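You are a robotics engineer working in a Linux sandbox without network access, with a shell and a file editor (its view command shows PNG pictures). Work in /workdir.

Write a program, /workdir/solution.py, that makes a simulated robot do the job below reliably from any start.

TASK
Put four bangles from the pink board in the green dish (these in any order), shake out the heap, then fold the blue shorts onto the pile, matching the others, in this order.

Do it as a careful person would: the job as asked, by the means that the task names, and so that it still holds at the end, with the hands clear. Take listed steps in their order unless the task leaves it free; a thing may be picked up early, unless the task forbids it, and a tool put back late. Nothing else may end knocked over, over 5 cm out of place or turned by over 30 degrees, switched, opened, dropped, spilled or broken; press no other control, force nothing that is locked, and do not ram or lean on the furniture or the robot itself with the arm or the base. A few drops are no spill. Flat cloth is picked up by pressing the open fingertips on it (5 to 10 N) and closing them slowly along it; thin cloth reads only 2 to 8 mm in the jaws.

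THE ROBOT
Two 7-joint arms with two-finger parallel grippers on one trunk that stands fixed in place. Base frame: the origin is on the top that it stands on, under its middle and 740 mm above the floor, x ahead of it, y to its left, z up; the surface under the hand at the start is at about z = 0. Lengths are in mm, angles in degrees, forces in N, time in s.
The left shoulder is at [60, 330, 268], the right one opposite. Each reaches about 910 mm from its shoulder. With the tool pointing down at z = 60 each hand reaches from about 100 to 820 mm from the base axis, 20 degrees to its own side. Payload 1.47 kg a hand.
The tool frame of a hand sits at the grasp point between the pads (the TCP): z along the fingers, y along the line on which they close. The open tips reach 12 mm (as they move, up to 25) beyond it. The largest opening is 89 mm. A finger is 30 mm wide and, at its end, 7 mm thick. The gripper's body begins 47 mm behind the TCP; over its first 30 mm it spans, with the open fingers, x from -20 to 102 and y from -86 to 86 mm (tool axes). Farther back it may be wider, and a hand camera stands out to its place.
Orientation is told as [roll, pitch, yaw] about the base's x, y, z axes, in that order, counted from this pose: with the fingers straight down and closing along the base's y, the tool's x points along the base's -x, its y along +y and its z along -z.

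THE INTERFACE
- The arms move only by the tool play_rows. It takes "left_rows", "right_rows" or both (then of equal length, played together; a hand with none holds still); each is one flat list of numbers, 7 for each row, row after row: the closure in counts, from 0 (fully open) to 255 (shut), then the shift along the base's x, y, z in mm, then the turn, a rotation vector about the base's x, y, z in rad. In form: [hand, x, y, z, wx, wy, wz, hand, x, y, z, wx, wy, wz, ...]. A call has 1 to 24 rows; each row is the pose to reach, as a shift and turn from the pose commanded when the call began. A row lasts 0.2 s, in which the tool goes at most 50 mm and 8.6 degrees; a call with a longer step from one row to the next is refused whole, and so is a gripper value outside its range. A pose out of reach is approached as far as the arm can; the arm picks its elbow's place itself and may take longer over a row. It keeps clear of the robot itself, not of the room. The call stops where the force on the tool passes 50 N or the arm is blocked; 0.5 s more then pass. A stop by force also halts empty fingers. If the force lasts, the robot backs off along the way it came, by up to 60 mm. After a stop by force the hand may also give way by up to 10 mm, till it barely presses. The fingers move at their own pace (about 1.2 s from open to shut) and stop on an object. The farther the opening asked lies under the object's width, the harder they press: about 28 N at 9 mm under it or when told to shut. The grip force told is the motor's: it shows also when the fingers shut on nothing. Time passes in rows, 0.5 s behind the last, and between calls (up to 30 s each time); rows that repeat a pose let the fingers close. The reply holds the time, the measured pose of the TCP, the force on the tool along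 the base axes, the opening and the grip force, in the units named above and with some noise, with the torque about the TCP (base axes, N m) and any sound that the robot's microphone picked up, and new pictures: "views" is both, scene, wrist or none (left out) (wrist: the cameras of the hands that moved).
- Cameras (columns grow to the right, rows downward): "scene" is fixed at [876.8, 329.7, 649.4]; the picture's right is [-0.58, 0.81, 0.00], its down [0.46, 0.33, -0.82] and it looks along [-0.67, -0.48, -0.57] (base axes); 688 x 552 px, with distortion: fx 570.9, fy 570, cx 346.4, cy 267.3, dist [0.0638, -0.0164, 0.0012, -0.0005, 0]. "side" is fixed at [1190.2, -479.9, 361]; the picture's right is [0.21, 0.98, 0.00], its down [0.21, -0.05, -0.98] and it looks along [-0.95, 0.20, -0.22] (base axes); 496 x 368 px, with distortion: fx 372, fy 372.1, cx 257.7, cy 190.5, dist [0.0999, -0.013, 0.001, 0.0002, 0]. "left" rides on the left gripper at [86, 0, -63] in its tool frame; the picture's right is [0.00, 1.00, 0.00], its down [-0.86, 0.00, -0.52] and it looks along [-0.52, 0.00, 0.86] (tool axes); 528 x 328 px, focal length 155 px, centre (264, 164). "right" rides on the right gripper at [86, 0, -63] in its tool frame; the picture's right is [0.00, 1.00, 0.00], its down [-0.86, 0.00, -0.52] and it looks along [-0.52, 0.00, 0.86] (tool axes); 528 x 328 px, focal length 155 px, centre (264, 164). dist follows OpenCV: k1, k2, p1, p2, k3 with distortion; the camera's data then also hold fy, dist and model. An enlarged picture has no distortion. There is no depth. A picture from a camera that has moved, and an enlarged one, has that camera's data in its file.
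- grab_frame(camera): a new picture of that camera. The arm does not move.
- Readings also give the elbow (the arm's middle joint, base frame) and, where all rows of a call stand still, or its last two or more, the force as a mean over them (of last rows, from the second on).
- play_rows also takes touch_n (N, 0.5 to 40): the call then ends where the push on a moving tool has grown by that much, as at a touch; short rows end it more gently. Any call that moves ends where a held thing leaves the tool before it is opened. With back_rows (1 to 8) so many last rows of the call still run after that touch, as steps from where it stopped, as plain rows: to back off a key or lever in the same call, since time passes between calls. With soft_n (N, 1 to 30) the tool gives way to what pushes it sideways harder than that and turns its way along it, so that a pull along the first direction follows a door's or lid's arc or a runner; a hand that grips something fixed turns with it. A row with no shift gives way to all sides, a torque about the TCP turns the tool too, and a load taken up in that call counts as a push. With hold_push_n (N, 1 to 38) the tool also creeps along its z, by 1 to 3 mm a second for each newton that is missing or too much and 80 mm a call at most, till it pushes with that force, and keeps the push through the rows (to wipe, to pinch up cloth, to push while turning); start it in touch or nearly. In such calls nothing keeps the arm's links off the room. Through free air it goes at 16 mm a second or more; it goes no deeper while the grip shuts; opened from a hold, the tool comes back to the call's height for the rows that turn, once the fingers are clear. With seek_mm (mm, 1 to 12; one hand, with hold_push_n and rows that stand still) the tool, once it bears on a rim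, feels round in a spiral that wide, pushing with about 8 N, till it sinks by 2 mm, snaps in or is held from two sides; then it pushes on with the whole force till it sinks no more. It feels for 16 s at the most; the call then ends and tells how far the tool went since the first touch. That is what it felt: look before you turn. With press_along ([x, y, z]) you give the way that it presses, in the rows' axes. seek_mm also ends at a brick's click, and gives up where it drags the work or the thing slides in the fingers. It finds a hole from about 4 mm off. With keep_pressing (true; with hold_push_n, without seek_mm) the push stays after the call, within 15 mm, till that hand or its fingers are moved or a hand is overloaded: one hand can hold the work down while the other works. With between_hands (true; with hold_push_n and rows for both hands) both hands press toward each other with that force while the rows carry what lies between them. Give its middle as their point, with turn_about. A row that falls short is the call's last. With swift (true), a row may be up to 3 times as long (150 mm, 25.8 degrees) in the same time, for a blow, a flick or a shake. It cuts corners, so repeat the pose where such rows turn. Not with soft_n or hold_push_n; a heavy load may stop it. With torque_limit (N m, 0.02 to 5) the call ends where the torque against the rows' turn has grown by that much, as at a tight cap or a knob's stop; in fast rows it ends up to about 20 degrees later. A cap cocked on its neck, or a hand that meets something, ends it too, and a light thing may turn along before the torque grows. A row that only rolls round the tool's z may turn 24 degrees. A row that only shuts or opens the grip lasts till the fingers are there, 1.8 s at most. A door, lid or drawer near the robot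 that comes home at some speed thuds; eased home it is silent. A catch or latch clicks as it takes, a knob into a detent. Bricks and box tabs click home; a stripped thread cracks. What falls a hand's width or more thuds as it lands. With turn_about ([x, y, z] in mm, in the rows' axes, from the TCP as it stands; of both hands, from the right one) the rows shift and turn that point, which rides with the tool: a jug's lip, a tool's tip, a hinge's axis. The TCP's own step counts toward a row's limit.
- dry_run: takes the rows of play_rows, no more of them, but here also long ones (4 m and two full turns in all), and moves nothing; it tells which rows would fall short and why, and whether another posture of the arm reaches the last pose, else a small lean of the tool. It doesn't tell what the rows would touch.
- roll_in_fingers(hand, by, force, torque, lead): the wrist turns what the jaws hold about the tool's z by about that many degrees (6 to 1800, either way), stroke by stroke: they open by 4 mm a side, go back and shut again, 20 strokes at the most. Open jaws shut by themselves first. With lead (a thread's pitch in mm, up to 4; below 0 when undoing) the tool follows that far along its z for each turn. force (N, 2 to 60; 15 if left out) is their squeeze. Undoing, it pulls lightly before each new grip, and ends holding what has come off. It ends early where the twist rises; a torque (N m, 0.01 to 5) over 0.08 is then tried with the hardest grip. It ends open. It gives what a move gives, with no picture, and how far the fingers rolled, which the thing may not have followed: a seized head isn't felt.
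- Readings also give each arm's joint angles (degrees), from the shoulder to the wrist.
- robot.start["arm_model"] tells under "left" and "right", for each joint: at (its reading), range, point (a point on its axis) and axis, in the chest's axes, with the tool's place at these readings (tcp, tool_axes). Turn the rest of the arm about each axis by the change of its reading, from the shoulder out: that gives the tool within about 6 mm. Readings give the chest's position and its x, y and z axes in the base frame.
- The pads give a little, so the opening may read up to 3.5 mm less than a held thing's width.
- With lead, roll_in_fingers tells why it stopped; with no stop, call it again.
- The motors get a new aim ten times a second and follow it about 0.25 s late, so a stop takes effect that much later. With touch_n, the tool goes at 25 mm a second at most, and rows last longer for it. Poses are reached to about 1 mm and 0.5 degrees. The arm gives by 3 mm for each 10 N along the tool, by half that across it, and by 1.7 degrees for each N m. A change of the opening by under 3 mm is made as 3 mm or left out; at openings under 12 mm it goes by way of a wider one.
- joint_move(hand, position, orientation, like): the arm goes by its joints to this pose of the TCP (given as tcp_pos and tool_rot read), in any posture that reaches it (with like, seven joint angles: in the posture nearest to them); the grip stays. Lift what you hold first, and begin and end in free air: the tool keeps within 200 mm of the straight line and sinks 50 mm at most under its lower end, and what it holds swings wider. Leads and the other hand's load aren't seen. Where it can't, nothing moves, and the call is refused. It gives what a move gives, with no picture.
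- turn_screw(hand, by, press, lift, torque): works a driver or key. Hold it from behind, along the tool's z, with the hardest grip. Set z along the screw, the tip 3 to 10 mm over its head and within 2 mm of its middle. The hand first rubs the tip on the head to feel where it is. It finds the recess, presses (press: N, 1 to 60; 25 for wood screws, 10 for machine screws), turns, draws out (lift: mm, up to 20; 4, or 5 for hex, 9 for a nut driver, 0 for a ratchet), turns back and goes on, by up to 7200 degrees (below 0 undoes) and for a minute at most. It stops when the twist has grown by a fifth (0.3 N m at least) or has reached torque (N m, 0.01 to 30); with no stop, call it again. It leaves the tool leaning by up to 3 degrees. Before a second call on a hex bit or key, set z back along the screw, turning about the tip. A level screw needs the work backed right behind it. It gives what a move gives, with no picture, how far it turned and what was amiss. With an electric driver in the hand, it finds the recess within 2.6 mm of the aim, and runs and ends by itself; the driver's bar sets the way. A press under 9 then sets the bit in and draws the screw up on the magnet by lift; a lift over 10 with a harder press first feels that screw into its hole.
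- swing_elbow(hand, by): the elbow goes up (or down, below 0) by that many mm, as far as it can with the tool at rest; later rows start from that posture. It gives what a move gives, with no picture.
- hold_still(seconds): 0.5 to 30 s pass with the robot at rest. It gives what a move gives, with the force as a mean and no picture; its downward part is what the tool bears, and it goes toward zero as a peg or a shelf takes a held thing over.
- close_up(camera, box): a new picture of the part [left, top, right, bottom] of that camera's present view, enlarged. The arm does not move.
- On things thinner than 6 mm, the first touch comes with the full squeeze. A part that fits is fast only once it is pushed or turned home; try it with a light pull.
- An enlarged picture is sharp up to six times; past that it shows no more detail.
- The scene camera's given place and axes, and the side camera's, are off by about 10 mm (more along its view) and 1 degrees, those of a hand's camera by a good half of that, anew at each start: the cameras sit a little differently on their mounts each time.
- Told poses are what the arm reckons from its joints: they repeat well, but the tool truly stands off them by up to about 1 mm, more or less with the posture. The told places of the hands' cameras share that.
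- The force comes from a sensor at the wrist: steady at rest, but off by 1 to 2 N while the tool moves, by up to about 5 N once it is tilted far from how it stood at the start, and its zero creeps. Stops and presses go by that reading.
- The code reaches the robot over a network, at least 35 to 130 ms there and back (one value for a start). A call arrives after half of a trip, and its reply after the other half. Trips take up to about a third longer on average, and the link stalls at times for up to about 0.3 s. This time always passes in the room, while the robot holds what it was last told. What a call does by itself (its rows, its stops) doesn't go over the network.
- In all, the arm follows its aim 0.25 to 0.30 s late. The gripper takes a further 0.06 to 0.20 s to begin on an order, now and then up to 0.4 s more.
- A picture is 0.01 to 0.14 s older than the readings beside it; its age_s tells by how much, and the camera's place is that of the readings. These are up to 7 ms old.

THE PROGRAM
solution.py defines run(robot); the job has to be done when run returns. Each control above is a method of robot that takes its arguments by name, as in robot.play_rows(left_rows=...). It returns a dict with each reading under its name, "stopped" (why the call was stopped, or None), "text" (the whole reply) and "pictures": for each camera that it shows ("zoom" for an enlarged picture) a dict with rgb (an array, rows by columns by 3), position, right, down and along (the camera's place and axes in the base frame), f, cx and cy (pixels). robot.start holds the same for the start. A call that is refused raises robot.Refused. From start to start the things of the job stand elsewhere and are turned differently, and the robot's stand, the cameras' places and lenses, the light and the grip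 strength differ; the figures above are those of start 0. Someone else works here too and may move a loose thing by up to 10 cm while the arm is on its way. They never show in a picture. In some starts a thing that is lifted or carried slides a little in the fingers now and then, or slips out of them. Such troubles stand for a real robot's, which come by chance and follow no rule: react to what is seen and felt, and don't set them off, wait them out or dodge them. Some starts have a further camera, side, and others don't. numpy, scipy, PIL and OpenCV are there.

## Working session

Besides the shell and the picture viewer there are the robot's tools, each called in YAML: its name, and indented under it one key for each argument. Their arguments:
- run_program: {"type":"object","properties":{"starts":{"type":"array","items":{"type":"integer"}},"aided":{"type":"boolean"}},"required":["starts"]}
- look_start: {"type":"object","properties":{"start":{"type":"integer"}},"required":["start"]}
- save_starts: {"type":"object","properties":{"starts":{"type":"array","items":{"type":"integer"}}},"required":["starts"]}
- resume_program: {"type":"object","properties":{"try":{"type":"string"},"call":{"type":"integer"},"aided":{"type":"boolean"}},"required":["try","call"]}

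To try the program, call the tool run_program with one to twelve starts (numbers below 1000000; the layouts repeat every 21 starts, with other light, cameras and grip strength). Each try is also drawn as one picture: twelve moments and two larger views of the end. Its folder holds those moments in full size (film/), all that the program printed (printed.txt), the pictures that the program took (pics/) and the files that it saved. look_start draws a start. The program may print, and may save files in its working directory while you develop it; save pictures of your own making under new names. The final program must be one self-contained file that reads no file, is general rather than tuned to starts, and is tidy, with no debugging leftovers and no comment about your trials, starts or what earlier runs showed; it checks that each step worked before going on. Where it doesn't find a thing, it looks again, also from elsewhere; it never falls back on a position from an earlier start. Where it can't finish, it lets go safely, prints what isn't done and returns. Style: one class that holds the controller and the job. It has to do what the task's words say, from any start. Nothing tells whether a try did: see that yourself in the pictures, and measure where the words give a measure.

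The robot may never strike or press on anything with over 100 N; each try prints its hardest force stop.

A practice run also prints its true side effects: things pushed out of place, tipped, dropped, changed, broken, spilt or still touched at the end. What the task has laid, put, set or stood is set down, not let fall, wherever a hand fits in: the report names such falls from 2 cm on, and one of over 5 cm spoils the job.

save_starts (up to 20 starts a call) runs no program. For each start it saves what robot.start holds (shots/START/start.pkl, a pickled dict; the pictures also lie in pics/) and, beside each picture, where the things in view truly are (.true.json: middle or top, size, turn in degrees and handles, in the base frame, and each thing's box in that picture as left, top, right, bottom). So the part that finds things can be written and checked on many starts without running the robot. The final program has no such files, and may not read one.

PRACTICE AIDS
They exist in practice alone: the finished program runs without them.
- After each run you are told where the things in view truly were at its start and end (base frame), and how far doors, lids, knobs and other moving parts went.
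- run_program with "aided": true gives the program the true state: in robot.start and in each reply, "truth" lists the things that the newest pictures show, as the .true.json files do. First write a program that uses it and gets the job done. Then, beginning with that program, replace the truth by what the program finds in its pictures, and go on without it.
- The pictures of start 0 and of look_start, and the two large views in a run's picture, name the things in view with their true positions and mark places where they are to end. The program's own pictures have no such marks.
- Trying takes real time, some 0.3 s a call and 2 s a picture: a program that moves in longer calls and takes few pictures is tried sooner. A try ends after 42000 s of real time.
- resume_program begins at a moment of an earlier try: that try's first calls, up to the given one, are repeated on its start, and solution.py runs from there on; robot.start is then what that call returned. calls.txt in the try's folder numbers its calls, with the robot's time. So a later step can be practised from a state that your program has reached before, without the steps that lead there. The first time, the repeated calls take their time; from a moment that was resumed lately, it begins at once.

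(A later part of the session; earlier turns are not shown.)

```bash
cd /workdir; sed -n 1,420p src/job.py
```

```text
"""Put the bangles in the dish, shake out the shorts and fold them onto the pile.

Lengths are in mm and angles in degrees, in the robot's base frame.
"""
from functools import partial
from itertools import combinations

import cv2
import numpy as np
from scipy.ndimage import minimum_filter1d
from scipy.optimize import least_squares
from scipy.spatial.transform import Rotation

HANDS = ("left", "right")
SIDE = {"left": -1, "right": 1}
SHOULDER = {"left": np.array([60.0, 330.0]), "right": np.array([60.0, -330.0])}
DOWN = np.diag([-1.0, 1.0, -1.0])
UP = np.array([0.0, 0.0, 1.0])
OPEN = 89.0
TABLE_FRONT = 600.0
HANGER = np.array([420.0, -420.0, 630.0])

BANGLES = 4
RING_RADIUS = 26.5
RING_HEIGHT = 14.0
DISH_SIDE = 145.0
DISH_RIM = 30.0
DISH_CELL = 46.0
PILE_TOP = 43.0
PILE_LENGTH = 280.0
PILE_WIDTH = 319.0
WAIST = 375.0
WAISTBAND = 37.0
RISE = 285.0
BITE = 40.0
ATTEMPTS = 14
PATIENCE = 2400.0


def unit(angle):
    return np.array([np.cos(np.radians(angle)), np.sin(np.radians(angle)), 0.0])


def heading(vector):
    return float(np.degrees(np.arctan2(vector[1], vector[0])))


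def wrap(angle, middle=0.0, period=360.0):
    return (angle - middle + period / 2) % period + middle - period / 2


def at(point, z):
    return np.array([point[0], point[1], z], float)


def apart(a, b):
    return float(np.hypot(a[0] - b[0], a[1] - b[1]))


def tool(spin, lean=0.0, toward=0.0):
    """A hand pointing down, turned by spin, its fingers then leant toward a heading."""
    tilt = Rotation.from_rotvec(unit(toward - 90) * np.radians(lean))
    return (tilt * Rotation.from_euler("z", spin, degrees=True)).as_matrix() @ DOWN


class Job:
    def __init__(self, robot):
        self.robot = robot
        self.now = robot.start
        self.troubles = (RuntimeError, robot.Refused)
        self.opening = {hand: OPEN for hand in HANDS}
        self.mount = {hand: np.zeros(6) for hand in HANDS}
        self.white = {}
        self.dish = None
        self.stored = []
        self.pile = None
        self.let_go = None
        self.laid_end = None
        self.misses = 0

    # Readings

    def position(self, hand):
        return np.array(self.now[hand + "_tcp_pos"], float)

    def rotation(self, hand):
        turn = Rotation.from_euler("xyz", self.now[hand + "_tool_rot"], degrees=True)
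        return turn.as_matrix() @ DOWN

    def spin(self, hand):
        """A hand's turn about the vertical, counted the way round that its wrist is wound."""
        bearing = heading(self.position(hand)[:2] - SHOULDER[hand])
        wound = SIDE[hand] * self.now[hand + "_joint angles"][6]
        return wrap(heading(self.rotation(hand)[:, 1]) - 90, bearing + 180 - wound / 2)

    def force(self, hand):
        return np.array(self.now[hand + "_force"], float)

    def gap(self, hand):
        return self.now[hand + "_finger_gap"]

    def holds(self, hand):
        return self.opening[hand] == 0 and self.gap(hand) > 0.8

    def require_hold(self, *hands):
        for hand in hands:
            if not self.holds(hand):
                raise RuntimeError(f"the {hand} hand holds nothing")

    # Motion

    @staticmethod
    def counts(opening):
        return float(np.clip(255 * (1 - opening / OPEN), 0, 255))

    @staticmethod
    def between(start, goal, step, turn):
        """Poses from start to goal, for the same hands, no more than step and turn apart."""
        spans = {hand: (goal[hand][0] - p, Rotation.from_matrix(goal[hand][1] @ r.T).as_rotvec())
                 for hand, (p, r) in start.items()}
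        count = max(max(np.linalg.norm(shift) / step, np.degrees(np.linalg.norm(w)) / turn)
                    for shift, w in spans.values())
        count = max(1, int(np.ceil(count)))
        return [{hand: (start[hand][0] + shift * k / count,
                        Rotation.from_rotvec(w * k / count).as_matrix() @ start[hand][1])
                 for hand, (shift, w) in spans.items()} for k in range(1, count + 1)]

    def poses(self, hands):
        return {hand: (self.position(hand), self.rotation(hand)) for hand in hands}

    def play(self, poses, **options):
        rows = {}
        for hand, (p0, r0) in self.poses(poses[0]).items():
            rows[hand + "_rows"] = [
                float(value) for pose in poses
                for value in (self.counts(self.opening[hand]), *(pose[hand][0] - p0),
                              *Rotation.from_matrix(pose[hand][1] @ r0.T).as_rotvec())]
        self.now = self.robot.play_rows(views="none", **rows, **options)
        return self.now["stopped"]

    def follow(self, waypoints, step=48.0, rest=0, **options):
        """Go through waypoints, each a dict of hand: (position, rotation or None).

        With touch_n, tell whether something was touched; any other stop is an error.
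        """
        last = self.poses(waypoints[0])
        path = []
        for waypoint in waypoints:
            goal = {hand: (np.array(p, float), last[hand][1] if r is None else r)
                    for hand, (p, r) in waypoint.items()}
            path += self.between(last, goal, step, 8.3)
            last = goal
        path += [last] * rest
        while path:
            bridge = self.between(self.poses(last), path[0], 49.5, 8.5)[:-1][:12]
            count = 24 - len(bridge)
            if len(bridge) == 12:
                raise RuntimeError("a pose is out of reach")
            stopped = self.play(bridge + path[:count], **options)
            if stopped and "touch_n" in options and "changed by" in stopped:
                return True
            if stopped:
                raise RuntimeError(stopped)
            path = path[count:]
        return False

    def move(self, hand, position, rotation=None, **options):
        return self.follow([{hand: (position, rotation)}], **options)

    def shift(self, hand, by, **options):
        return self.move(hand, self.position(hand) + by, **options)

    def travel(self, hand, position, spin, lean=0.0, toward=0.0, rest=1):
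        """Go through free air to a pose, ending with the elbow up and the wrist unflipped."""
        rotation = tool(spin, lean, toward)
        joints = self.now[hand + "_joint angles"]
        if abs(joints[2]) > 20 or abs(joints[4]) > 80 or joints[5] < 10 or joints[1] < -30:
            self.by_joints(hand, position, spin, rotation)
        self.follow(self.turning_way(hand, position, spin, lean, toward), rest=rest)
        if abs(self.now[hand + "_joint angles"][2]) > 40:
            self.by_joints(hand, position, spin, rotation)

    def by_joints(self, hand, position, spin, rotation):
        bearing = heading(np.array(position[:2]) - SHOULDER[hand])
        like = [SIDE[hand] * bearing, 0, 0, 110, 0, 70, SIDE[hand] * wrap(bearing + 180 - spin)]
        angles = Rotation.from_matrix(rotation @ DOWN).as_euler("xyz", degrees=True)
        try:
            self.now = self.robot.joint_move(hand=hand, position=[float(v) for v in position],
                                             orientation=angles.tolist(), like=like)
        except self.robot.Refused as refusal:
            print("going straight, as the joint move was refused:", refusal)

    def turning_way(self, hand, position, spin, lean=0.0, toward=0.0):
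        """Waypoints to a pose which turn the hand the way round that its wrist allows."""
        way = [{hand: (position, tool(spin, lean, toward))}]
        if abs(spin - self.spin(hand)) > 150:
            halfway = tool((spin + self.spin(hand)) / 2, lean, toward)
            way.insert(0, {hand: ((self.position(hand) + position) / 2, halfway)})
        return way

    def jaws(self, hands, opening, **options):
        self.opening.update({hand: opening for hand in hands})
        self.play([self.poses(hands)], **options)

    def shut(self, hands, **options):
        """Close the jaws on cloth, and afresh where they stall before the grip is firm."""
        slack = list(hands)
        for attempt in range(7):
            if attempt:
                self.jaws(slack, max(self.gap(hand) for hand in slack) + 7)
            for opening in (4.0, 0.0):
                self.jaws(slack, opening, **options)
            slack = [hand for hand in slack if self.now[hand + "_grasp_force"] < 14]
            if not slack:
                return

    def feel_down(self, hand, point, rotation=None):
        """Lower a hand until it feels the cloth; a touch right at the outset may be a jolt."""
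        for _ in range(2):
            height = self.position(hand)[2]
            if not self.move(hand, at(point, 4), rotation, step=10, touch_n=4):
                raise RuntimeError(f"the {hand} hand felt no cloth")
            if self.position(hand)[2] < height - 14:
                return

    def touch(self, hand, point, rotation=None):
        self.move(hand, at(point, 58 + self.ground(point)), rotation, step=40, rest=1)
        self.feel_down(hand, point)

    def pinch(self, targets, opening, height=0.0, least=2.2, inward=0.0):
        """Press the open fingertips on cloth and gather it; targets is hand: (point, rotation).

        A hand that catches less than least tries again, shifted by inward.
        """
        for _ in range(3):
            self.opening.update({hand: opening for hand in targets})
            self.follow([{hand: (at(p, height + self.ground(p) + z), r) for hand, (p, r) in targets.items()}
                         for z in (100, 58)], step=40, rest=1)
            for hand, (point, rotation) in targets.items():
                if apart(self.position(hand), point) > 12:
                    raise RuntimeError(f"the {hand} hand does not reach the cloth")
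                self.feel_down(hand, point, rotation)
            self.shut(list(targets), hold_push_n=7, press_along=[0, 0, -1])
            targets = {hand: (p + inward, r) for hand, (p, r) in targets.items() if self.gap(hand) < least}
            if not targets:
                return
            self.jaws(list(targets), 20.0)
        raise RuntimeError("the fingers catch too little cloth")

    def slide(self, point, spin, goal, turned=0.0):
        """Press the right hand's open fingers on the shorts and slide them over the table."""
        self.opening["right"] = 80.0
        self.travel("right", at(point, 120), spin, rest=0)
        self.touch("right", point)
        self.move("right", at(goal, self.position("right")[2]), tool(spin + turned), step=15,
                  hold_push_n=6, press_along=[0, 0, -1])
        self.jaws(["right"], OPEN)
        self.shift("right", 100 * UP)

    # Pictures

    def view(self, hand, around=None, size=None):
        """A picture of a hand's camera, enlarged to size mm around a point if one is given."""
        whole = self.balanced(self.robot.grab_frame(camera=hand)["pictures"][hand], hand)
        if around is None:
            return whole
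        half = whole["focal"] * size / 2 / np.linalg.norm(around - whole["origin"])
        limit = np.array(whole["rgb"].shape[1::-1])
        middle = np.clip(self.pixels(whole, around), 20, limit - 20)
        box = [*np.maximum(middle - half, 0), *np.minimum(middle + half, limit)]
        reply = self.robot.close_up(camera=hand, box=[int(v) for v in box])
        return self.balanced(reply["pictures"]["zoom"], hand)

    def balanced(self, picture, hand):
        """A picture with its camera's data, scaled so that the table is a grey of 1."""
        rgb = picture["rgb"].astype(np.float32)
        smooth = cv2.blur(rgb, (5, 5))[::4, ::4].reshape(-1, 3) + 1
        light = smooth.mean(axis=1)
        bright = light > 0.45 * np.percentile(light, 95)
        light, tints = light[bright], (smooth / light[:, None])[bright]
        white = self.white.setdefault(hand, np.median(tints, axis=0))
        grey = np.abs(tints - white).sum(axis=1) < 0.08
        if grey.mean() > 0.15:
            white, light = np.median(tints[grey], axis=0), light[grey]
        return {"rgb": rgb / (white * np.median(light)).astype(np.float32), "hand": hand,
                "origin": np.array(picture["position"], float),
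                "axes": np.array([picture[k] for k in ("right", "down", "along")], float).T,
                "focal": picture["f"], "centre": np.array([picture["cx"], picture["cy"]])}

    def camera(self, view):
        """The camera's place and axes, with what is known about its mount put right."""
        mount = self.mount[view["hand"]]
        turn = Rotation.from_rotvec(np.radians(mount[3:])).as_matrix()
        return view["origin"] + view["axes"] @ mount[:3], view["axes"] @ turn

    def pixels(self, view, points):
        origin, axes = self.camera(view)
        local = (np.asarray(points) - origin) @ axes
        return view["centre"] + view["focal"] * local[..., :2] / np.maximum(local[..., 2:], 1e-3)

    def rays(self, view, pixels):
        origin, axes = self.camera(view)
        local = (np.asarray(pixels, float) - view["centre"]) / view["focal"]
        rays = np.concatenate([local, np.ones_like(local[..., :1])], axis=-1) @ axes.T
        return origin, rays / np.linalg.norm(rays, axis=-1, keepdims=True)

    def sample(self, view, points):
        pixels = self.pixels(view, points).astype(np.float32)
        return cv2.remap(view["rgb"], pixels, None, cv2.INTER_LINEAR)

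    def plan(self, view, middle, reach, z):
        """The level plane at height z, a pixel to the mm, x along the rows; and its first point."""
        first = np.array(middle[:2], float) - reach
        x, y = np.meshgrid(*(np.arange(2 * reach) + c for c in first))
        return self.sample(view, np.stack([x, y, np.full_like(x, z)], axis=-1)), first

    @staticmethod
    def colours(image, blur=1.0):
        """Brightness, and the shares by which green exceeds blue and red."""
        red, green, blue = cv2.split(cv2.GaussianBlur(image, (0, 0), blur))
        total = red + green + blue + 0.15
        return total / 3, (green - blue) / total, (green - red) / total

    @classmethod
    def denim(cls, image):
        light, over_blue, over_red = cls.colours(image)
        return (light > 0.13) & (over_red - over_blue > 0.065) & (over_blue < -0.02)

    @staticmethod
    def border(mask, least):
        """The outline of a mask's largest patch in steps of a pixel; None if under least pixels."""
        found = cv2.findContours(mask.astype(np.uint8), cv2.RETR_EXTERNAL, cv2.CHAIN_APPROX_NONE)[0]
        largest = max(found, key=cv2.contourArea, default=None)
        if largest is None or cv2.contourArea(largest) < least:
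            return None
        points = largest[:, 0].astype(float)
        points = sum(np.roll(points, k, axis=0) for k in (-1, 0, 1)) / 3
        length = np.cumsum(np.linalg.norm(points - np.roll(points, 1, axis=0), axis=1))
        marks = np.arange(length[-1])
        return np.stack([np.interp(marks, length, p, period=length[-1]) for p in points.T], axis=1)

    @staticmethod
    def depth(point, outline):
        """How far a point lies inside an outline; below 0 outside."""
        return cv2.pointPolygonTest(outline[:, :2].astype(np.float32), (float(point[0]), float(point[1])), True)

    @staticmethod
    def corners(outline, span, widest):
        """The indices and angles of an outline's convex corners."""
        back, ahead = ((np.roll(outline, k, axis=0) - outline)[:, :2] @ [1, 1j] for k in (span, -span))
        angles = np.angle(ahead * back.conj(), deg=True) % 360
        sharpest = angles == minimum_filter1d(angles, 2 * span + 1, mode="wrap")
        indices = np.flatnonzero(sharpest & (angles < widest))
        return indices, angles[indices]

    def overlook(self, point, height, spin=180.0, size=None):
        """Look down on a point with the right hand's camera, clear of its fingers."""
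        outward = at(point, 0) - 68 * unit(spin - 180) - at(SHOULDER["right"], 0)
        place = at(SHOULDER["right"], height) + outward * max(1, 260 / np.linalg.norm(outward))
        self.opening["right"] = OPEN
        self.travel("right", place, spin, 14, spin - 180)
        return self.view("right", None if size is None else at(point, 0), size)

    # The things on the board

    def find_rings(self, view, middle, reach):
        """The middles of the golden rings; what belongs to one ring does not count toward another."""
        image, first = self.plan(view, middle, reach, RING_HEIGHT)
        light, over_blue, over_red = self.colours(image)
        gold = np.clip((over_blue - 0.045) / 0.04, 0, 1) * (light > 0.2) * (over_red < 0.01)
        gold = gold.astype(np.float32)
        off = np.abs(np.hypot(*np.mgrid[-40:41, -40:41]) - RING_RADIUS)
        line, band = (kernel / kernel.sum() for kernel in (1.0 * (off < 0.6), np.exp(-off ** 2 / 50)))
        hollow = cv2.blur(gold, (11, 11)) < 0.5
        rings = []
        while True:
            wide = cv2.dilate(gold, cv2.getStructuringElement(cv2.MORPH_ELLIPSE, (9, 9)))
            match, closed = (cv2.filter2D(source, -1, kernel, borderType=cv2.BORDER_CONSTANT)
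                             for source, kernel in ((gold, band), (wide, line)))
            match *= hollow & (closed > 0.7)
            if match.max() < 0.15:
                return [ring for ring in rings if ring[0] < TABLE_FRONT]
            place = cv2.minMaxLoc(match)[3]
            rings.append(at(first + place, RING_HEIGHT))
            cv2.circle(gold, place, int(RING_RADIUS), 0, 11)
            hollow[max(place[1] - 14, 0):place[1] + 15, max(place[0] - 14, 0):place[0] + 15] = False

    def find_dish(self, view, middle, reach):
        """The middle of the dish's rim and the heading of a side."""
        image, first = self.plan(view, middle, reach, DISH_RIM)
        light, over_blue, over_red = self.colours(image)
        green = ((over_red > 0.035) & (over_blue > -0.005) & (light > 0.16)).astype(np.uint8)
        green = cv2.morphologyEx(green, cv2.MORPH_OPEN, np.ones((3, 3), np.uint8))
        count, labels = cv2.connectedComponents(cv2.dilate(green, np.ones((25, 25), np.uint8)))
        for label in range(1, count):
            points = np.argwhere((labels == label) & (green > 0))[:, ::-1].astype(np.float32)
            centre, sides, angle = cv2.minAreaRect(points)
            if all(DISH_SIDE - 12 < side < DISH_SIDE + 25 for side in sides):
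                return at(first + centre, DISH_RIM), wrap(angle, 0, 90)
        return None

    def find_pile(self, view, middle, reach):
        """The corner where the top garment's two folds meet, and the heading of its long edge."""
        image, first = self.plan(view, middle, reach, PILE_TOP - 5)
        light, over_blue, over_red = self.colours(image, 2.0)
        cream = (light > 0.6) & (over_blue > 0.014) & (over_red > -0.04) & (over_red < 0.01)
        cream = cv2.morphologyEx(cream.astype(np.uint8), cv2.MORPH_OPEN, np.ones((15, 15), np.uint8))
        outline = self.border(cream, 45000)
        if outline is None:
            return None
        outline = outline + first
        angle = wrap(cv2.minAreaRect(outline.astype(np.float32))[2], 0, 90)
        for _ in range(3):
            along, across = outline @ unit(angle)[:2], outline @ unit(angle + 90)[:2]
            front, side = np.percentile(along, 95), np.percentile(across, 5)
            on_front = (along > front - 14) & (across > side + 25) & (across < side + 210)
            on_side = (across < side + 14) & (along < front - 25) & (along > front - 240)
            if min(on_front.sum(), on_side.sum()) < 90:
                return None
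            slopes = (np.polyfit(along[on_side], across[on_side], 1)[0],
```

```bash
cd /workdir; sed -n 420,820p src/job.py
```

```text
            slopes = (np.polyfit(along[on_side], across[on_side], 1)[0],
                      -np.polyfit(across[on_front], along[on_front], 1)[0])
            point = (np.median(along[on_front]) * unit(angle)
                     + np.median(across[on_side]) * unit(angle + 90))
            angle += np.degrees(np.mean(slopes))
        return at(point, PILE_TOP - 5), angle

    def calibrate(self, views):
        """Fit the right camera's mount so that several views agree on the things of the board."""
        marks, sightings = [], []
        for view in views:
            things = self.find_dish(view, (450, -80), 400), self.find_pile(view, (260, 0), 340)
            for point in self.find_rings(view, (450, -120), 340) + [t[0] for t in things if t]:
                known = [k for k, mark in enumerate(marks) if np.linalg.norm(mark - point) < 30]
                if not known:
                    marks.append(point)
                sightings.append((view, known[0] if known else len(marks) - 1, self.pixels(view, point)))
        if not sightings:
            return
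        marks = np.array(marks)

        def misfit(x):
            self.mount["right"], places = x[:6], x[6:].reshape(-1, 3)
            errors = [(self.pixels(view, places[k]) - pixel) / view["focal"] * 300
                      for view, k, pixel in sightings]
            return np.concatenate([*errors, x[:6] / [5, 5, 10, 0.7, 0.7, 0.7], (places - marks)[:, 2] / 3])

        start = np.concatenate([self.mount["right"], marks.ravel()])
        self.mount["right"] = least_squares(misfit, start, loss="soft_l1", f_scale=1.5, max_nfev=15).x[:6]

    # The shorts in the pictures

    def cloth_outline(self, view, middle, reach, z=8.0):
        """The outline of the shorts, which lie z above the table or the pile."""
        image, first = self.plan(view, middle, reach, z)
        outline = self.border(self.denim(image), 4000)
        if outline is None:
            return None
        outline = np.column_stack([outline + first, np.zeros(len(outline))])
        origin = self.camera(view)[0]
        raised = outline + (at(origin, 0) - outline) * PILE_TOP / (origin[2] - z)
        return np.where(self.ground(raised)[:, None] > 0, raised, outline)

    def ground(self, points):
        """The height of the pile's top where points lie over it, and 0 elsewhere."""
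        if self.pile is None:
            return np.zeros(np.shape(points)[:-1])
        corner, angle = self.pile
        along, across = ((np.asarray(points) - corner) @ unit(angle + a) for a in (180, 90))
        return PILE_TOP * ((along > -10) & (along < PILE_LENGTH + 10) & (across > -10) & (across < PILE_WIDTH))

    def band_likeness(self, view, tip, along, inward):
        """How much the cloth beside an edge looks like the waistband: stitched, and smooth else."""
        s, t = np.meshgrid(np.arange(12.0, 62.0), np.arange(5.0, WAISTBAND + 15))
        strip = self.sample(view, at(tip, 8) + s[..., None] * along + t[..., None] * inward)
        if self.denim(strip).mean() < 0.9:
            return -2.0
        light = np.log(strip.sum(axis=2) + 0.05)
        above, line, below = light[20:-8], light[24:-4], light[28:]
        stitching = np.minimum(np.clip(above - line, -0.1, 0.1).mean(axis=1),
                               np.clip(below - line, -0.1, 0.1).mean(axis=1)).max()
        shading = np.ptp(np.percentile(cv2.medianBlur(light[:36], 5), [4, 96]))
        return min(stitching / 0.02, 1.5) - max(shading - 0.15, 0) / 0.15

    def waist_corners(self, view, outline):
        """Corners as (likeness to the waist's, tip, way of the waist, way of the side), best first."""
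        found = []
        for index, angle in zip(*self.corners(outline, 18, 130)):
            for sign in (1, -1):
                around = np.roll(outline, -index, axis=0)
                waist, side = around[sign * np.arange(8, 66)], around[-sign * np.arange(8, 30)]
                along = unit(heading(waist[-15:].mean(axis=0) - waist[:15].mean(axis=0)))
                inward = np.cross(UP, along)
                inward *= np.sign((side[-1] - around[0]) @ inward)
                tip = np.median(waist @ inward) * inward + np.median(side @ along) * along
                beside = np.array([[tip - 14 * along + 20 * inward, tip + 20 * along - 14 * inward]])
                if self.sample(view, beside).mean(axis=2).min() > 0.4:
                    likeness = (self.band_likeness(view, tip, along, inward)
                                + np.exp(-np.ptp(waist @ inward) / 5) - abs(angle - 95) / 40)
                    found.append((likeness, tip, along, inward))
        return sorted(found, key=lambda corner: -corner[0])

    def hanging(self, view):
        """Where a picture shows the hanging shorts, lit or in shade, and not the pale sky behind them."""
        light, over_blue, over_red = self.colours(view["rgb"])
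        blue = (light > 0.1) & (over_red - over_blue > np.interp(light, (0.9, 1.3), (0.06, 0.08)))
        blue &= over_blue < -0.015
        return cv2.morphologyEx(blue.astype(np.uint8), cv2.MORPH_CLOSE, np.ones((5, 5)))

    def find_free_corner(self, views):
        """The waist's other corner, where the silhouettes of the hanging shorts agree on a tip."""
        top = self.position("right")
        sights = []
        for view in views:
            outline = self.border(self.hanging(view), 1500)
            if outline is None:
                continue
            distance = np.linalg.norm(view["origin"] - top + WAIST * UP)
            indices, angles = self.corners(outline, max(5, int(18 * view["focal"] / distance)), 145)
            tips = outline[indices]
            inside = np.all((tips > 4) & (tips < np.array(view["rgb"].shape[1::-1]) - 5), axis=1)
            if inside.any():
                sights.append((*self.rays(view, tips[inside]), np.minimum((160 - angles[inside]) / 60, 1)))
        best, corner = 0.85, None
        for (a, first, _), (b, second, _) in combinations(sights, 2):
            for ray in first:
                for other in second:
                    s, t = np.linalg.lstsq(np.stack([ray, -other], axis=1), b - a, rcond=None)[0]
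                    point = (a + s * ray + b + t * other) / 2
                    if not (WAIST - 85 < top[2] - point[2] < WAIST + 5 and 40 < apart(point, top) < 160
                            and ray @ other < 0.96):
                        continue
                    support = sum(
                        np.max(weights * np.exp(-np.sum(np.cross(rays, point - origin) ** 2, axis=1) / 250))
                        for origin, rays, weights in sights)
                    if support > best:
                        best, corner = support, point
        return corner

    @staticmethod
    def in_seam_terms(outline, waist, angle):
        """An outline in two columns: down the middle seam from the waist, and to the seam's left."""
        return (outline - waist) @ np.array([unit(angle), unit(angle + 90)]).T

    def find_seam(self, view, waist):
        """A point and the heading of the stitched line that runs forward from about the waist's middle."""
        levels, offsets = np.arange(50.0, 250.0, 2), np.arange(-64.0, 64.0)
        best = (0.0, None, None)
        for angle in range(-22, 23):
            points = at(waist, 4) + levels[:, None, None] * unit(angle) + offsets[:, None] * unit(angle + 90)
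            light = np.log(cv2.blur(self.sample(view, points).sum(axis=2), (1, 5)) + 0.05)
            darkness = np.minimum(light[:, :-8], light[:, 8:]) - light[:, 4:-4]
            score = np.clip(darkness, -0.02, 0.03).mean(axis=0)
            if score.max() > best[0]:
                best = score.max(), waist + offsets[4 + score.argmax()] * unit(angle + 90), angle
        return best[1:] if best[0] > 0.008 else None

    def measure_open(self, view):
        """The waist's middle, the seam's heading and the outline in their terms, or None."""
        outline = self.cloth_outline(view, (380, -380), 450)
        if outline is None:
            return None
        rear = np.percentile(outline[:, 0], 8)
        right, left = self.sides(outline, rear + 70)
        seam = self.find_seam(view, np.array([rear, (left - right) / 2, 0]))
        if seam is None:
            return None
        waist, angle = seam
        along, across = self.in_seam_terms(outline, waist, angle).T
        on_waist = (np.abs(across) < 50) & (along < 100)
        if on_waist.sum() < 50:
            return None
        waist = waist + np.median(along[on_waist]) * unit(angle)
        shape = self.in_seam_terms(outline, waist, angle)
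        if min(self.sides(shape, 40)) < 135 or min(self.sides(shape, RISE + 50)) < 180:
            return None
        return waist, angle, shape

    @staticmethod
    def sides(shape, level):
        """How far an outline in the seam's terms reaches to the right and to the left at a level."""
        beyond = shape[:, 0] > level
        cut = shape[beyond != np.roll(beyond, 1), 1]
        return (-cut.min(), cut.max()) if len(cut) else (0.0, 0.0)

    def between_legs(self, shape, lowest):
        """The lowest level at which the fingers span the gap between the legs; its middle and width."""
        for level in np.arange(lowest, RISE, -10):
            bare = [across for across in range(-70, 71) if self.depth((level, across), shape) < 0]
            if len(bare) < 68:
                return level, np.mean(bare or [0]), len(bare)
        raise RuntimeError("the legs lie too far apart")

    def measure_halved(self, view):
        """Where the two folds are to meet, the middle fold's heading, the width there and at most."""
        outline = self.cloth_outline(view, (380, -330), 400, z=15.0)
        if outline is None:
            return None
        rear = np.percentile(outline[:, 0], 3)
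        cuts = [outline[np.abs(outline[:, 0] - rear - s) < 3] for s in range(40, 290, 20)]
        if min(len(cut) for cut in cuts) < 2:
            return None
        edge = np.array([cut[cut[:, 1].argmin()] for cut in cuts])
        angle = np.degrees(np.arctan(np.polyfit(edge[:, 0], edge[:, 1], 1)[0]))
        relative = outline - edge.mean(axis=0)
        along, across = relative @ unit(angle), relative @ unit(angle + 90)
        on_waist = (along < -60) & (across > 25) & (across < WAIST / 2 - 35)
        if on_waist.sum() < 50:
            return None
        fold = np.median(along[on_waist]) + PILE_LENGTH
        cut, band = (across[np.abs(along - s) < 8] for s in (fold, fold - PILE_LENGTH + 30))
        if min(len(cut), len(band)) < 2 or not (220 < np.ptp(cut) < 320 and 120 < np.ptp(band) < 235):
            return None
        corner = edge.mean(axis=0) + fold * unit(angle) + cut.min() * unit(angle + 90)
        return corner, angle, np.ptp(cut), across.max() - cut.min()

    def measure_folded(self, view):
        """How far the shorts reach beyond the pile's front, rear, right and left edges, or None."""
        corner, angle = self.pile
        image, first = self.plan(view, corner, 450, PILE_TOP + 10)
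        outline = self.border(self.denim(image), 4000)
        if outline is None:
            return None
        along, across = self.in_seam_terms(np.insert(outline + first, 2, 0, axis=1), corner, angle).T
        return np.array([along.max(), -PILE_LENGTH - along.min(), -across.min(), across.max() - PILE_WIDTH])

    # The bangles

    def survey(self, first):
        """Look over the board from several places; give the bangles that lie outside the dish."""
        places = [((420, -270), 300, 150), ((370, 30), 380, 190), ((480, -50), 220, 260)]
        views = [self.overlook(*place) for place in places]
        if first:
            self.calibrate(views)
        self.locate_pile(views)
        sighted = [dish for dish in (self.find_dish(view, (450, -80), 400) for view in views) if dish]
        if not sighted:
            raise RuntimeError("the dish is not in sight")
        self.dish = sighted[0]
        self.inspect_dish()
        loose = []
        for view in views:
            for ring in self.find_rings(view, (380, -200), 450):
                if not self.in_dish(ring) and all(apart(ring, other) > 35 for other in loose):
                    loose.append(ring)
        return loose

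    def locate_pile(self, views):
        """Note where the pile lies, if that is not known yet or it has been moved."""
        sighted = [pile for pile in (self.find_pile(view, (260, 0), 340) for view in views) if pile]
        if sighted:
            pile = tuple(np.median(part, axis=0) for part in zip(*sighted))
            if self.pile is None or apart(pile[0], self.pile[0]) > 10 or abs(pile[1] - self.pile[1]) > 3:
                self.pile = pile

    def in_dish(self, point):
        middle, angle = self.dish
        return max(abs((point - middle) @ unit(angle + a)) for a in (0, 90)) < DISH_SIDE / 2

    def seated(self, ring):
        """Whether a bangle lies flat in a corner of the dish and leaves room for the others."""
        middle, angle = self.dish
        return any(apart(ring, middle + DISH_CELL * unit(angle + a)) < 9 for a in (45, 135, -45, -135))

    def inspect_dish(self):
        """Look at the dish from right above it, and note where bangles lie in it."""
        for height in (170, 300):
            spin = wrap(heading(self.dish[0][:2] - SHOULDER["right"]) + 180, 180)
            view = self.overlook(self.dish[0], height, spin, size=1.8 * height)
            dish = self.find_dish(view, self.dish[0], 220)
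            if dish:
                self.dish = dish
                self.stored = [ring - dish[0] for ring in self.find_rings(view, dish[0], 120)
                               if self.in_dish(ring)]
                return
        raise RuntimeError("the dish is not where it was")

    def clearance(self, point, rings):
        """The distance from a point to the nearest thing on the board."""
        boxes = [(*self.dish, [DISH_SIDE / 2, DISH_SIDE / 2])]
        if self.pile:
            corner, angle = self.pile
            middle = corner - PILE_LENGTH / 2 * unit(angle) + PILE_WIDTH / 2 * unit(angle + 90)
            boxes.append((middle, angle, [PILE_LENGTH / 2 + 12, PILE_WIDTH / 2 + 12]))
        gaps = [apart(point, ring) - RING_RADIUS - 3 for ring in rings]
        for middle, angle, half in boxes:
            local = np.abs([(point - middle) @ unit(angle + a) for a in (0, 90)])
            gaps.append(np.linalg.norm(np.maximum(local - half, 0)))
        return min(gaps)

    def take_bangle(self, ring, rings, side, spin):
        """Pinch a bangle's wall; side is where the hand is to be of it once it is turned to spin."""
        for _ in range(3):
            others = [other for other in rings if apart(other, ring) > 35]
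            bearing = heading(ring[:2] - SHOULDER["right"])
            turn = max((t for t in range(-180, 180, 15) if 25 < spin + t - bearing < 335),
                       key=lambda t: min(self.clearance(ring + 50 * unit(side + t), others), 34) - abs(t) / 40)
            self.opening["right"] = 30.0
            self.travel("right", at(ring + RING_RADIUS * unit(side + turn), 105), spin + turn)
            rings = [seen for seen in self.find_rings(self.view("right"), ring, 170) if not self.seated(seen)]
            expected, ring = ring, min(rings, key=lambda seen: apart(seen, ring), default=None)
            if ring is None:
                return False
            if apart(ring, expected) < 12:
                break
        else:
            return False
        wall = ring + RING_RADIUS * unit(side + turn)
        self.move("right", at(wall, 56), step=30)
        self.move("right", at(wall, 16), step=10, touch_n=3)
        if self.position("right")[2] < 38:
            self.shift("right", 7 * UP)
            self.jaws(["right"], 0.0)
        self.move("right", at(wall, 80), step=30)
        return self.holds("right")

    def set_bangle(self, cell, spin):
        """Set the held bangle down in the corner of the dish that lies at heading cell."""
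        for _ in range(3):
            middle, angle = self.dish
            turn = wrap(angle + 45 - cell, 0, 90)
            place = middle + (DISH_CELL - RING_RADIUS) * unit(cell + turn)
            self.follow(self.turning_way("right", at(place, 80), spin + turn), rest=1)
            self.require_hold("right")
            dish = self.find_dish(self.view("right"), middle, 220)
            if not dish or apart(dish[0], middle) > 16:
                self.shift("right", 130 * UP, rest=1)
                dish = self.find_dish(self.view("right"), middle, 260)
                self.shift("right", -130 * UP)
            if not dish or apart(dish[0], middle) < 16:
                break
            self.dish = dish
        for nudge in (0, -5, 5, 0):
            spot = place + nudge * unit(cell + turn)
            self.move("right", at(spot, 70))
            self.move("right", at(spot, 24), step=7, touch_n=3)
            if self.position("right")[2] < 48:
                break
        self.jaws(["right"], 20.0)
        self.move("right", at(spot, 100), step=40)

    def store_bangles(self):
        loose = self.survey(first=True)
        for count in range(5 * BANGLES):
            middle, angle = self.dish
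            stored = [middle + offset for offset in self.stored]
            astray = [ring for ring in stored if not self.seated(ring) and count < 3 * BANGLES]
            if len(stored) >= BANGLES and not astray:
                return
            if not astray and not loose:
                loose = self.survey(first=False)
                continue
            ring = astray[0] if astray else loose.pop(int(np.argmin([apart(ring, middle) for ring in loose])))
            cell = max((angle + a for a in (45, 135, -45, -135)), key=lambda a: min(
                [apart(middle + DISH_CELL * unit(a), other) for other in stored if other is not ring] + [55]))
            spin = wrap(cell - 90, 215, 180)
            try:
                if self.take_bangle(ring, loose, cell + 180, spin):
                    self.set_bangle(cell, spin)
            except self.troubles as trouble:
                print("with a bangle:", trouble)
                self.release("right")
            self.inspect_dish()
        raise RuntimeError(f"only {len(self.stored)} bangles are in the dish")

    # The shorts

    def find_shorts(self):
        """A view of the shorts from right above them, and their outline in it."""
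        for middle in ((230, -640), (400, -400), (350, -50)):
            view = self.overlook(middle, 420)
            for look in range(3):
                outline = self.cloth_outline(view, middle, 450)
                if outline is None:
                    break
                expected, middle = middle, (outline.min(axis=0) + outline.max(axis=0)) / 2
                if look == 2 or (look == 1 and apart(middle, expected) < 22):
                    return view, outline
                size = np.ptp(outline, axis=0).max() + 120
                view = self.overlook(middle, np.clip(size - 80, 260, 440), size=size)
        raise RuntimeError("the shorts are not in sight")

    def within_reach(self, point):
        """Whether the right hand can pinch at a point without meeting anything else."""
        return (205 < apart(point, SHOULDER["right"]) < 700 and -100 < point[0] < TABLE_FRONT - 25
                and self.clearance(point, []) > 25)

    def corner_grips(self, view, outline, least):
        """Place, spin and handedness for pinching what may be an end of the waistband, best first."""
        grips = []
        for likeness, tip, along, down in self.waist_corners(view, outline):
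            spot = tip + (1 + BITE / 2) * along + 22 * down
            bearing = heading(spot[:2] - SHOULDER["right"])
            spin = np.clip(wrap(heading(-down), bearing + 180), bearing + 10, bearing + 350)
            if likeness > least and self.within_reach(spot):
                grips.append((spot, spin, np.sign(np.cross(down, along)[2])))
        return grips

    def pick_corner(self, view, outline):
        """Pinch an end of the waistband with the right hand; give its handedness, or 0 if none shows."""
        for spot, spin, _ in self.corner_grips(view, outline, least=0.8)[:3]:
            for _ in range(3):
                self.travel("right", at(spot, 150), spin)
                view = self.view("right", at(spot, 0), 300)
                outline = self.cloth_outline(view, spot, 200)
                grips = [] if outline is None else self.corner_grips(view, outline, least=1.15)
                if not grips:
                    break
                expected, (spot, spin, handed) = spot, grips[0]
                if apart(spot, expected) < 15:
                    self.pinch({"right": (spot, tool(spin))}, BITE, 20, inward=6 * handed * unit(spin - 90))
                    return handed
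        return 0

    def draw_out(self, view, outline):
        """Slide the shorts outward if an end of the waistband lies too near the right arm's foot."""
        foot, spots = at(SHOULDER["right"], 0), self.inner_spots(outline)
        for likeness, tip, _, _ in self.waist_corners(view, outline):
            if likeness > 0.8 and apart(tip, foot) < 225 and tip[1] < foot[1] - 80 and spots:
                spot = min(spots, key=lambda spot: apart(spot, tip))
                return self.slide(spot, heading(spot - foot) + 150, spot + (0, -90, 0))
```

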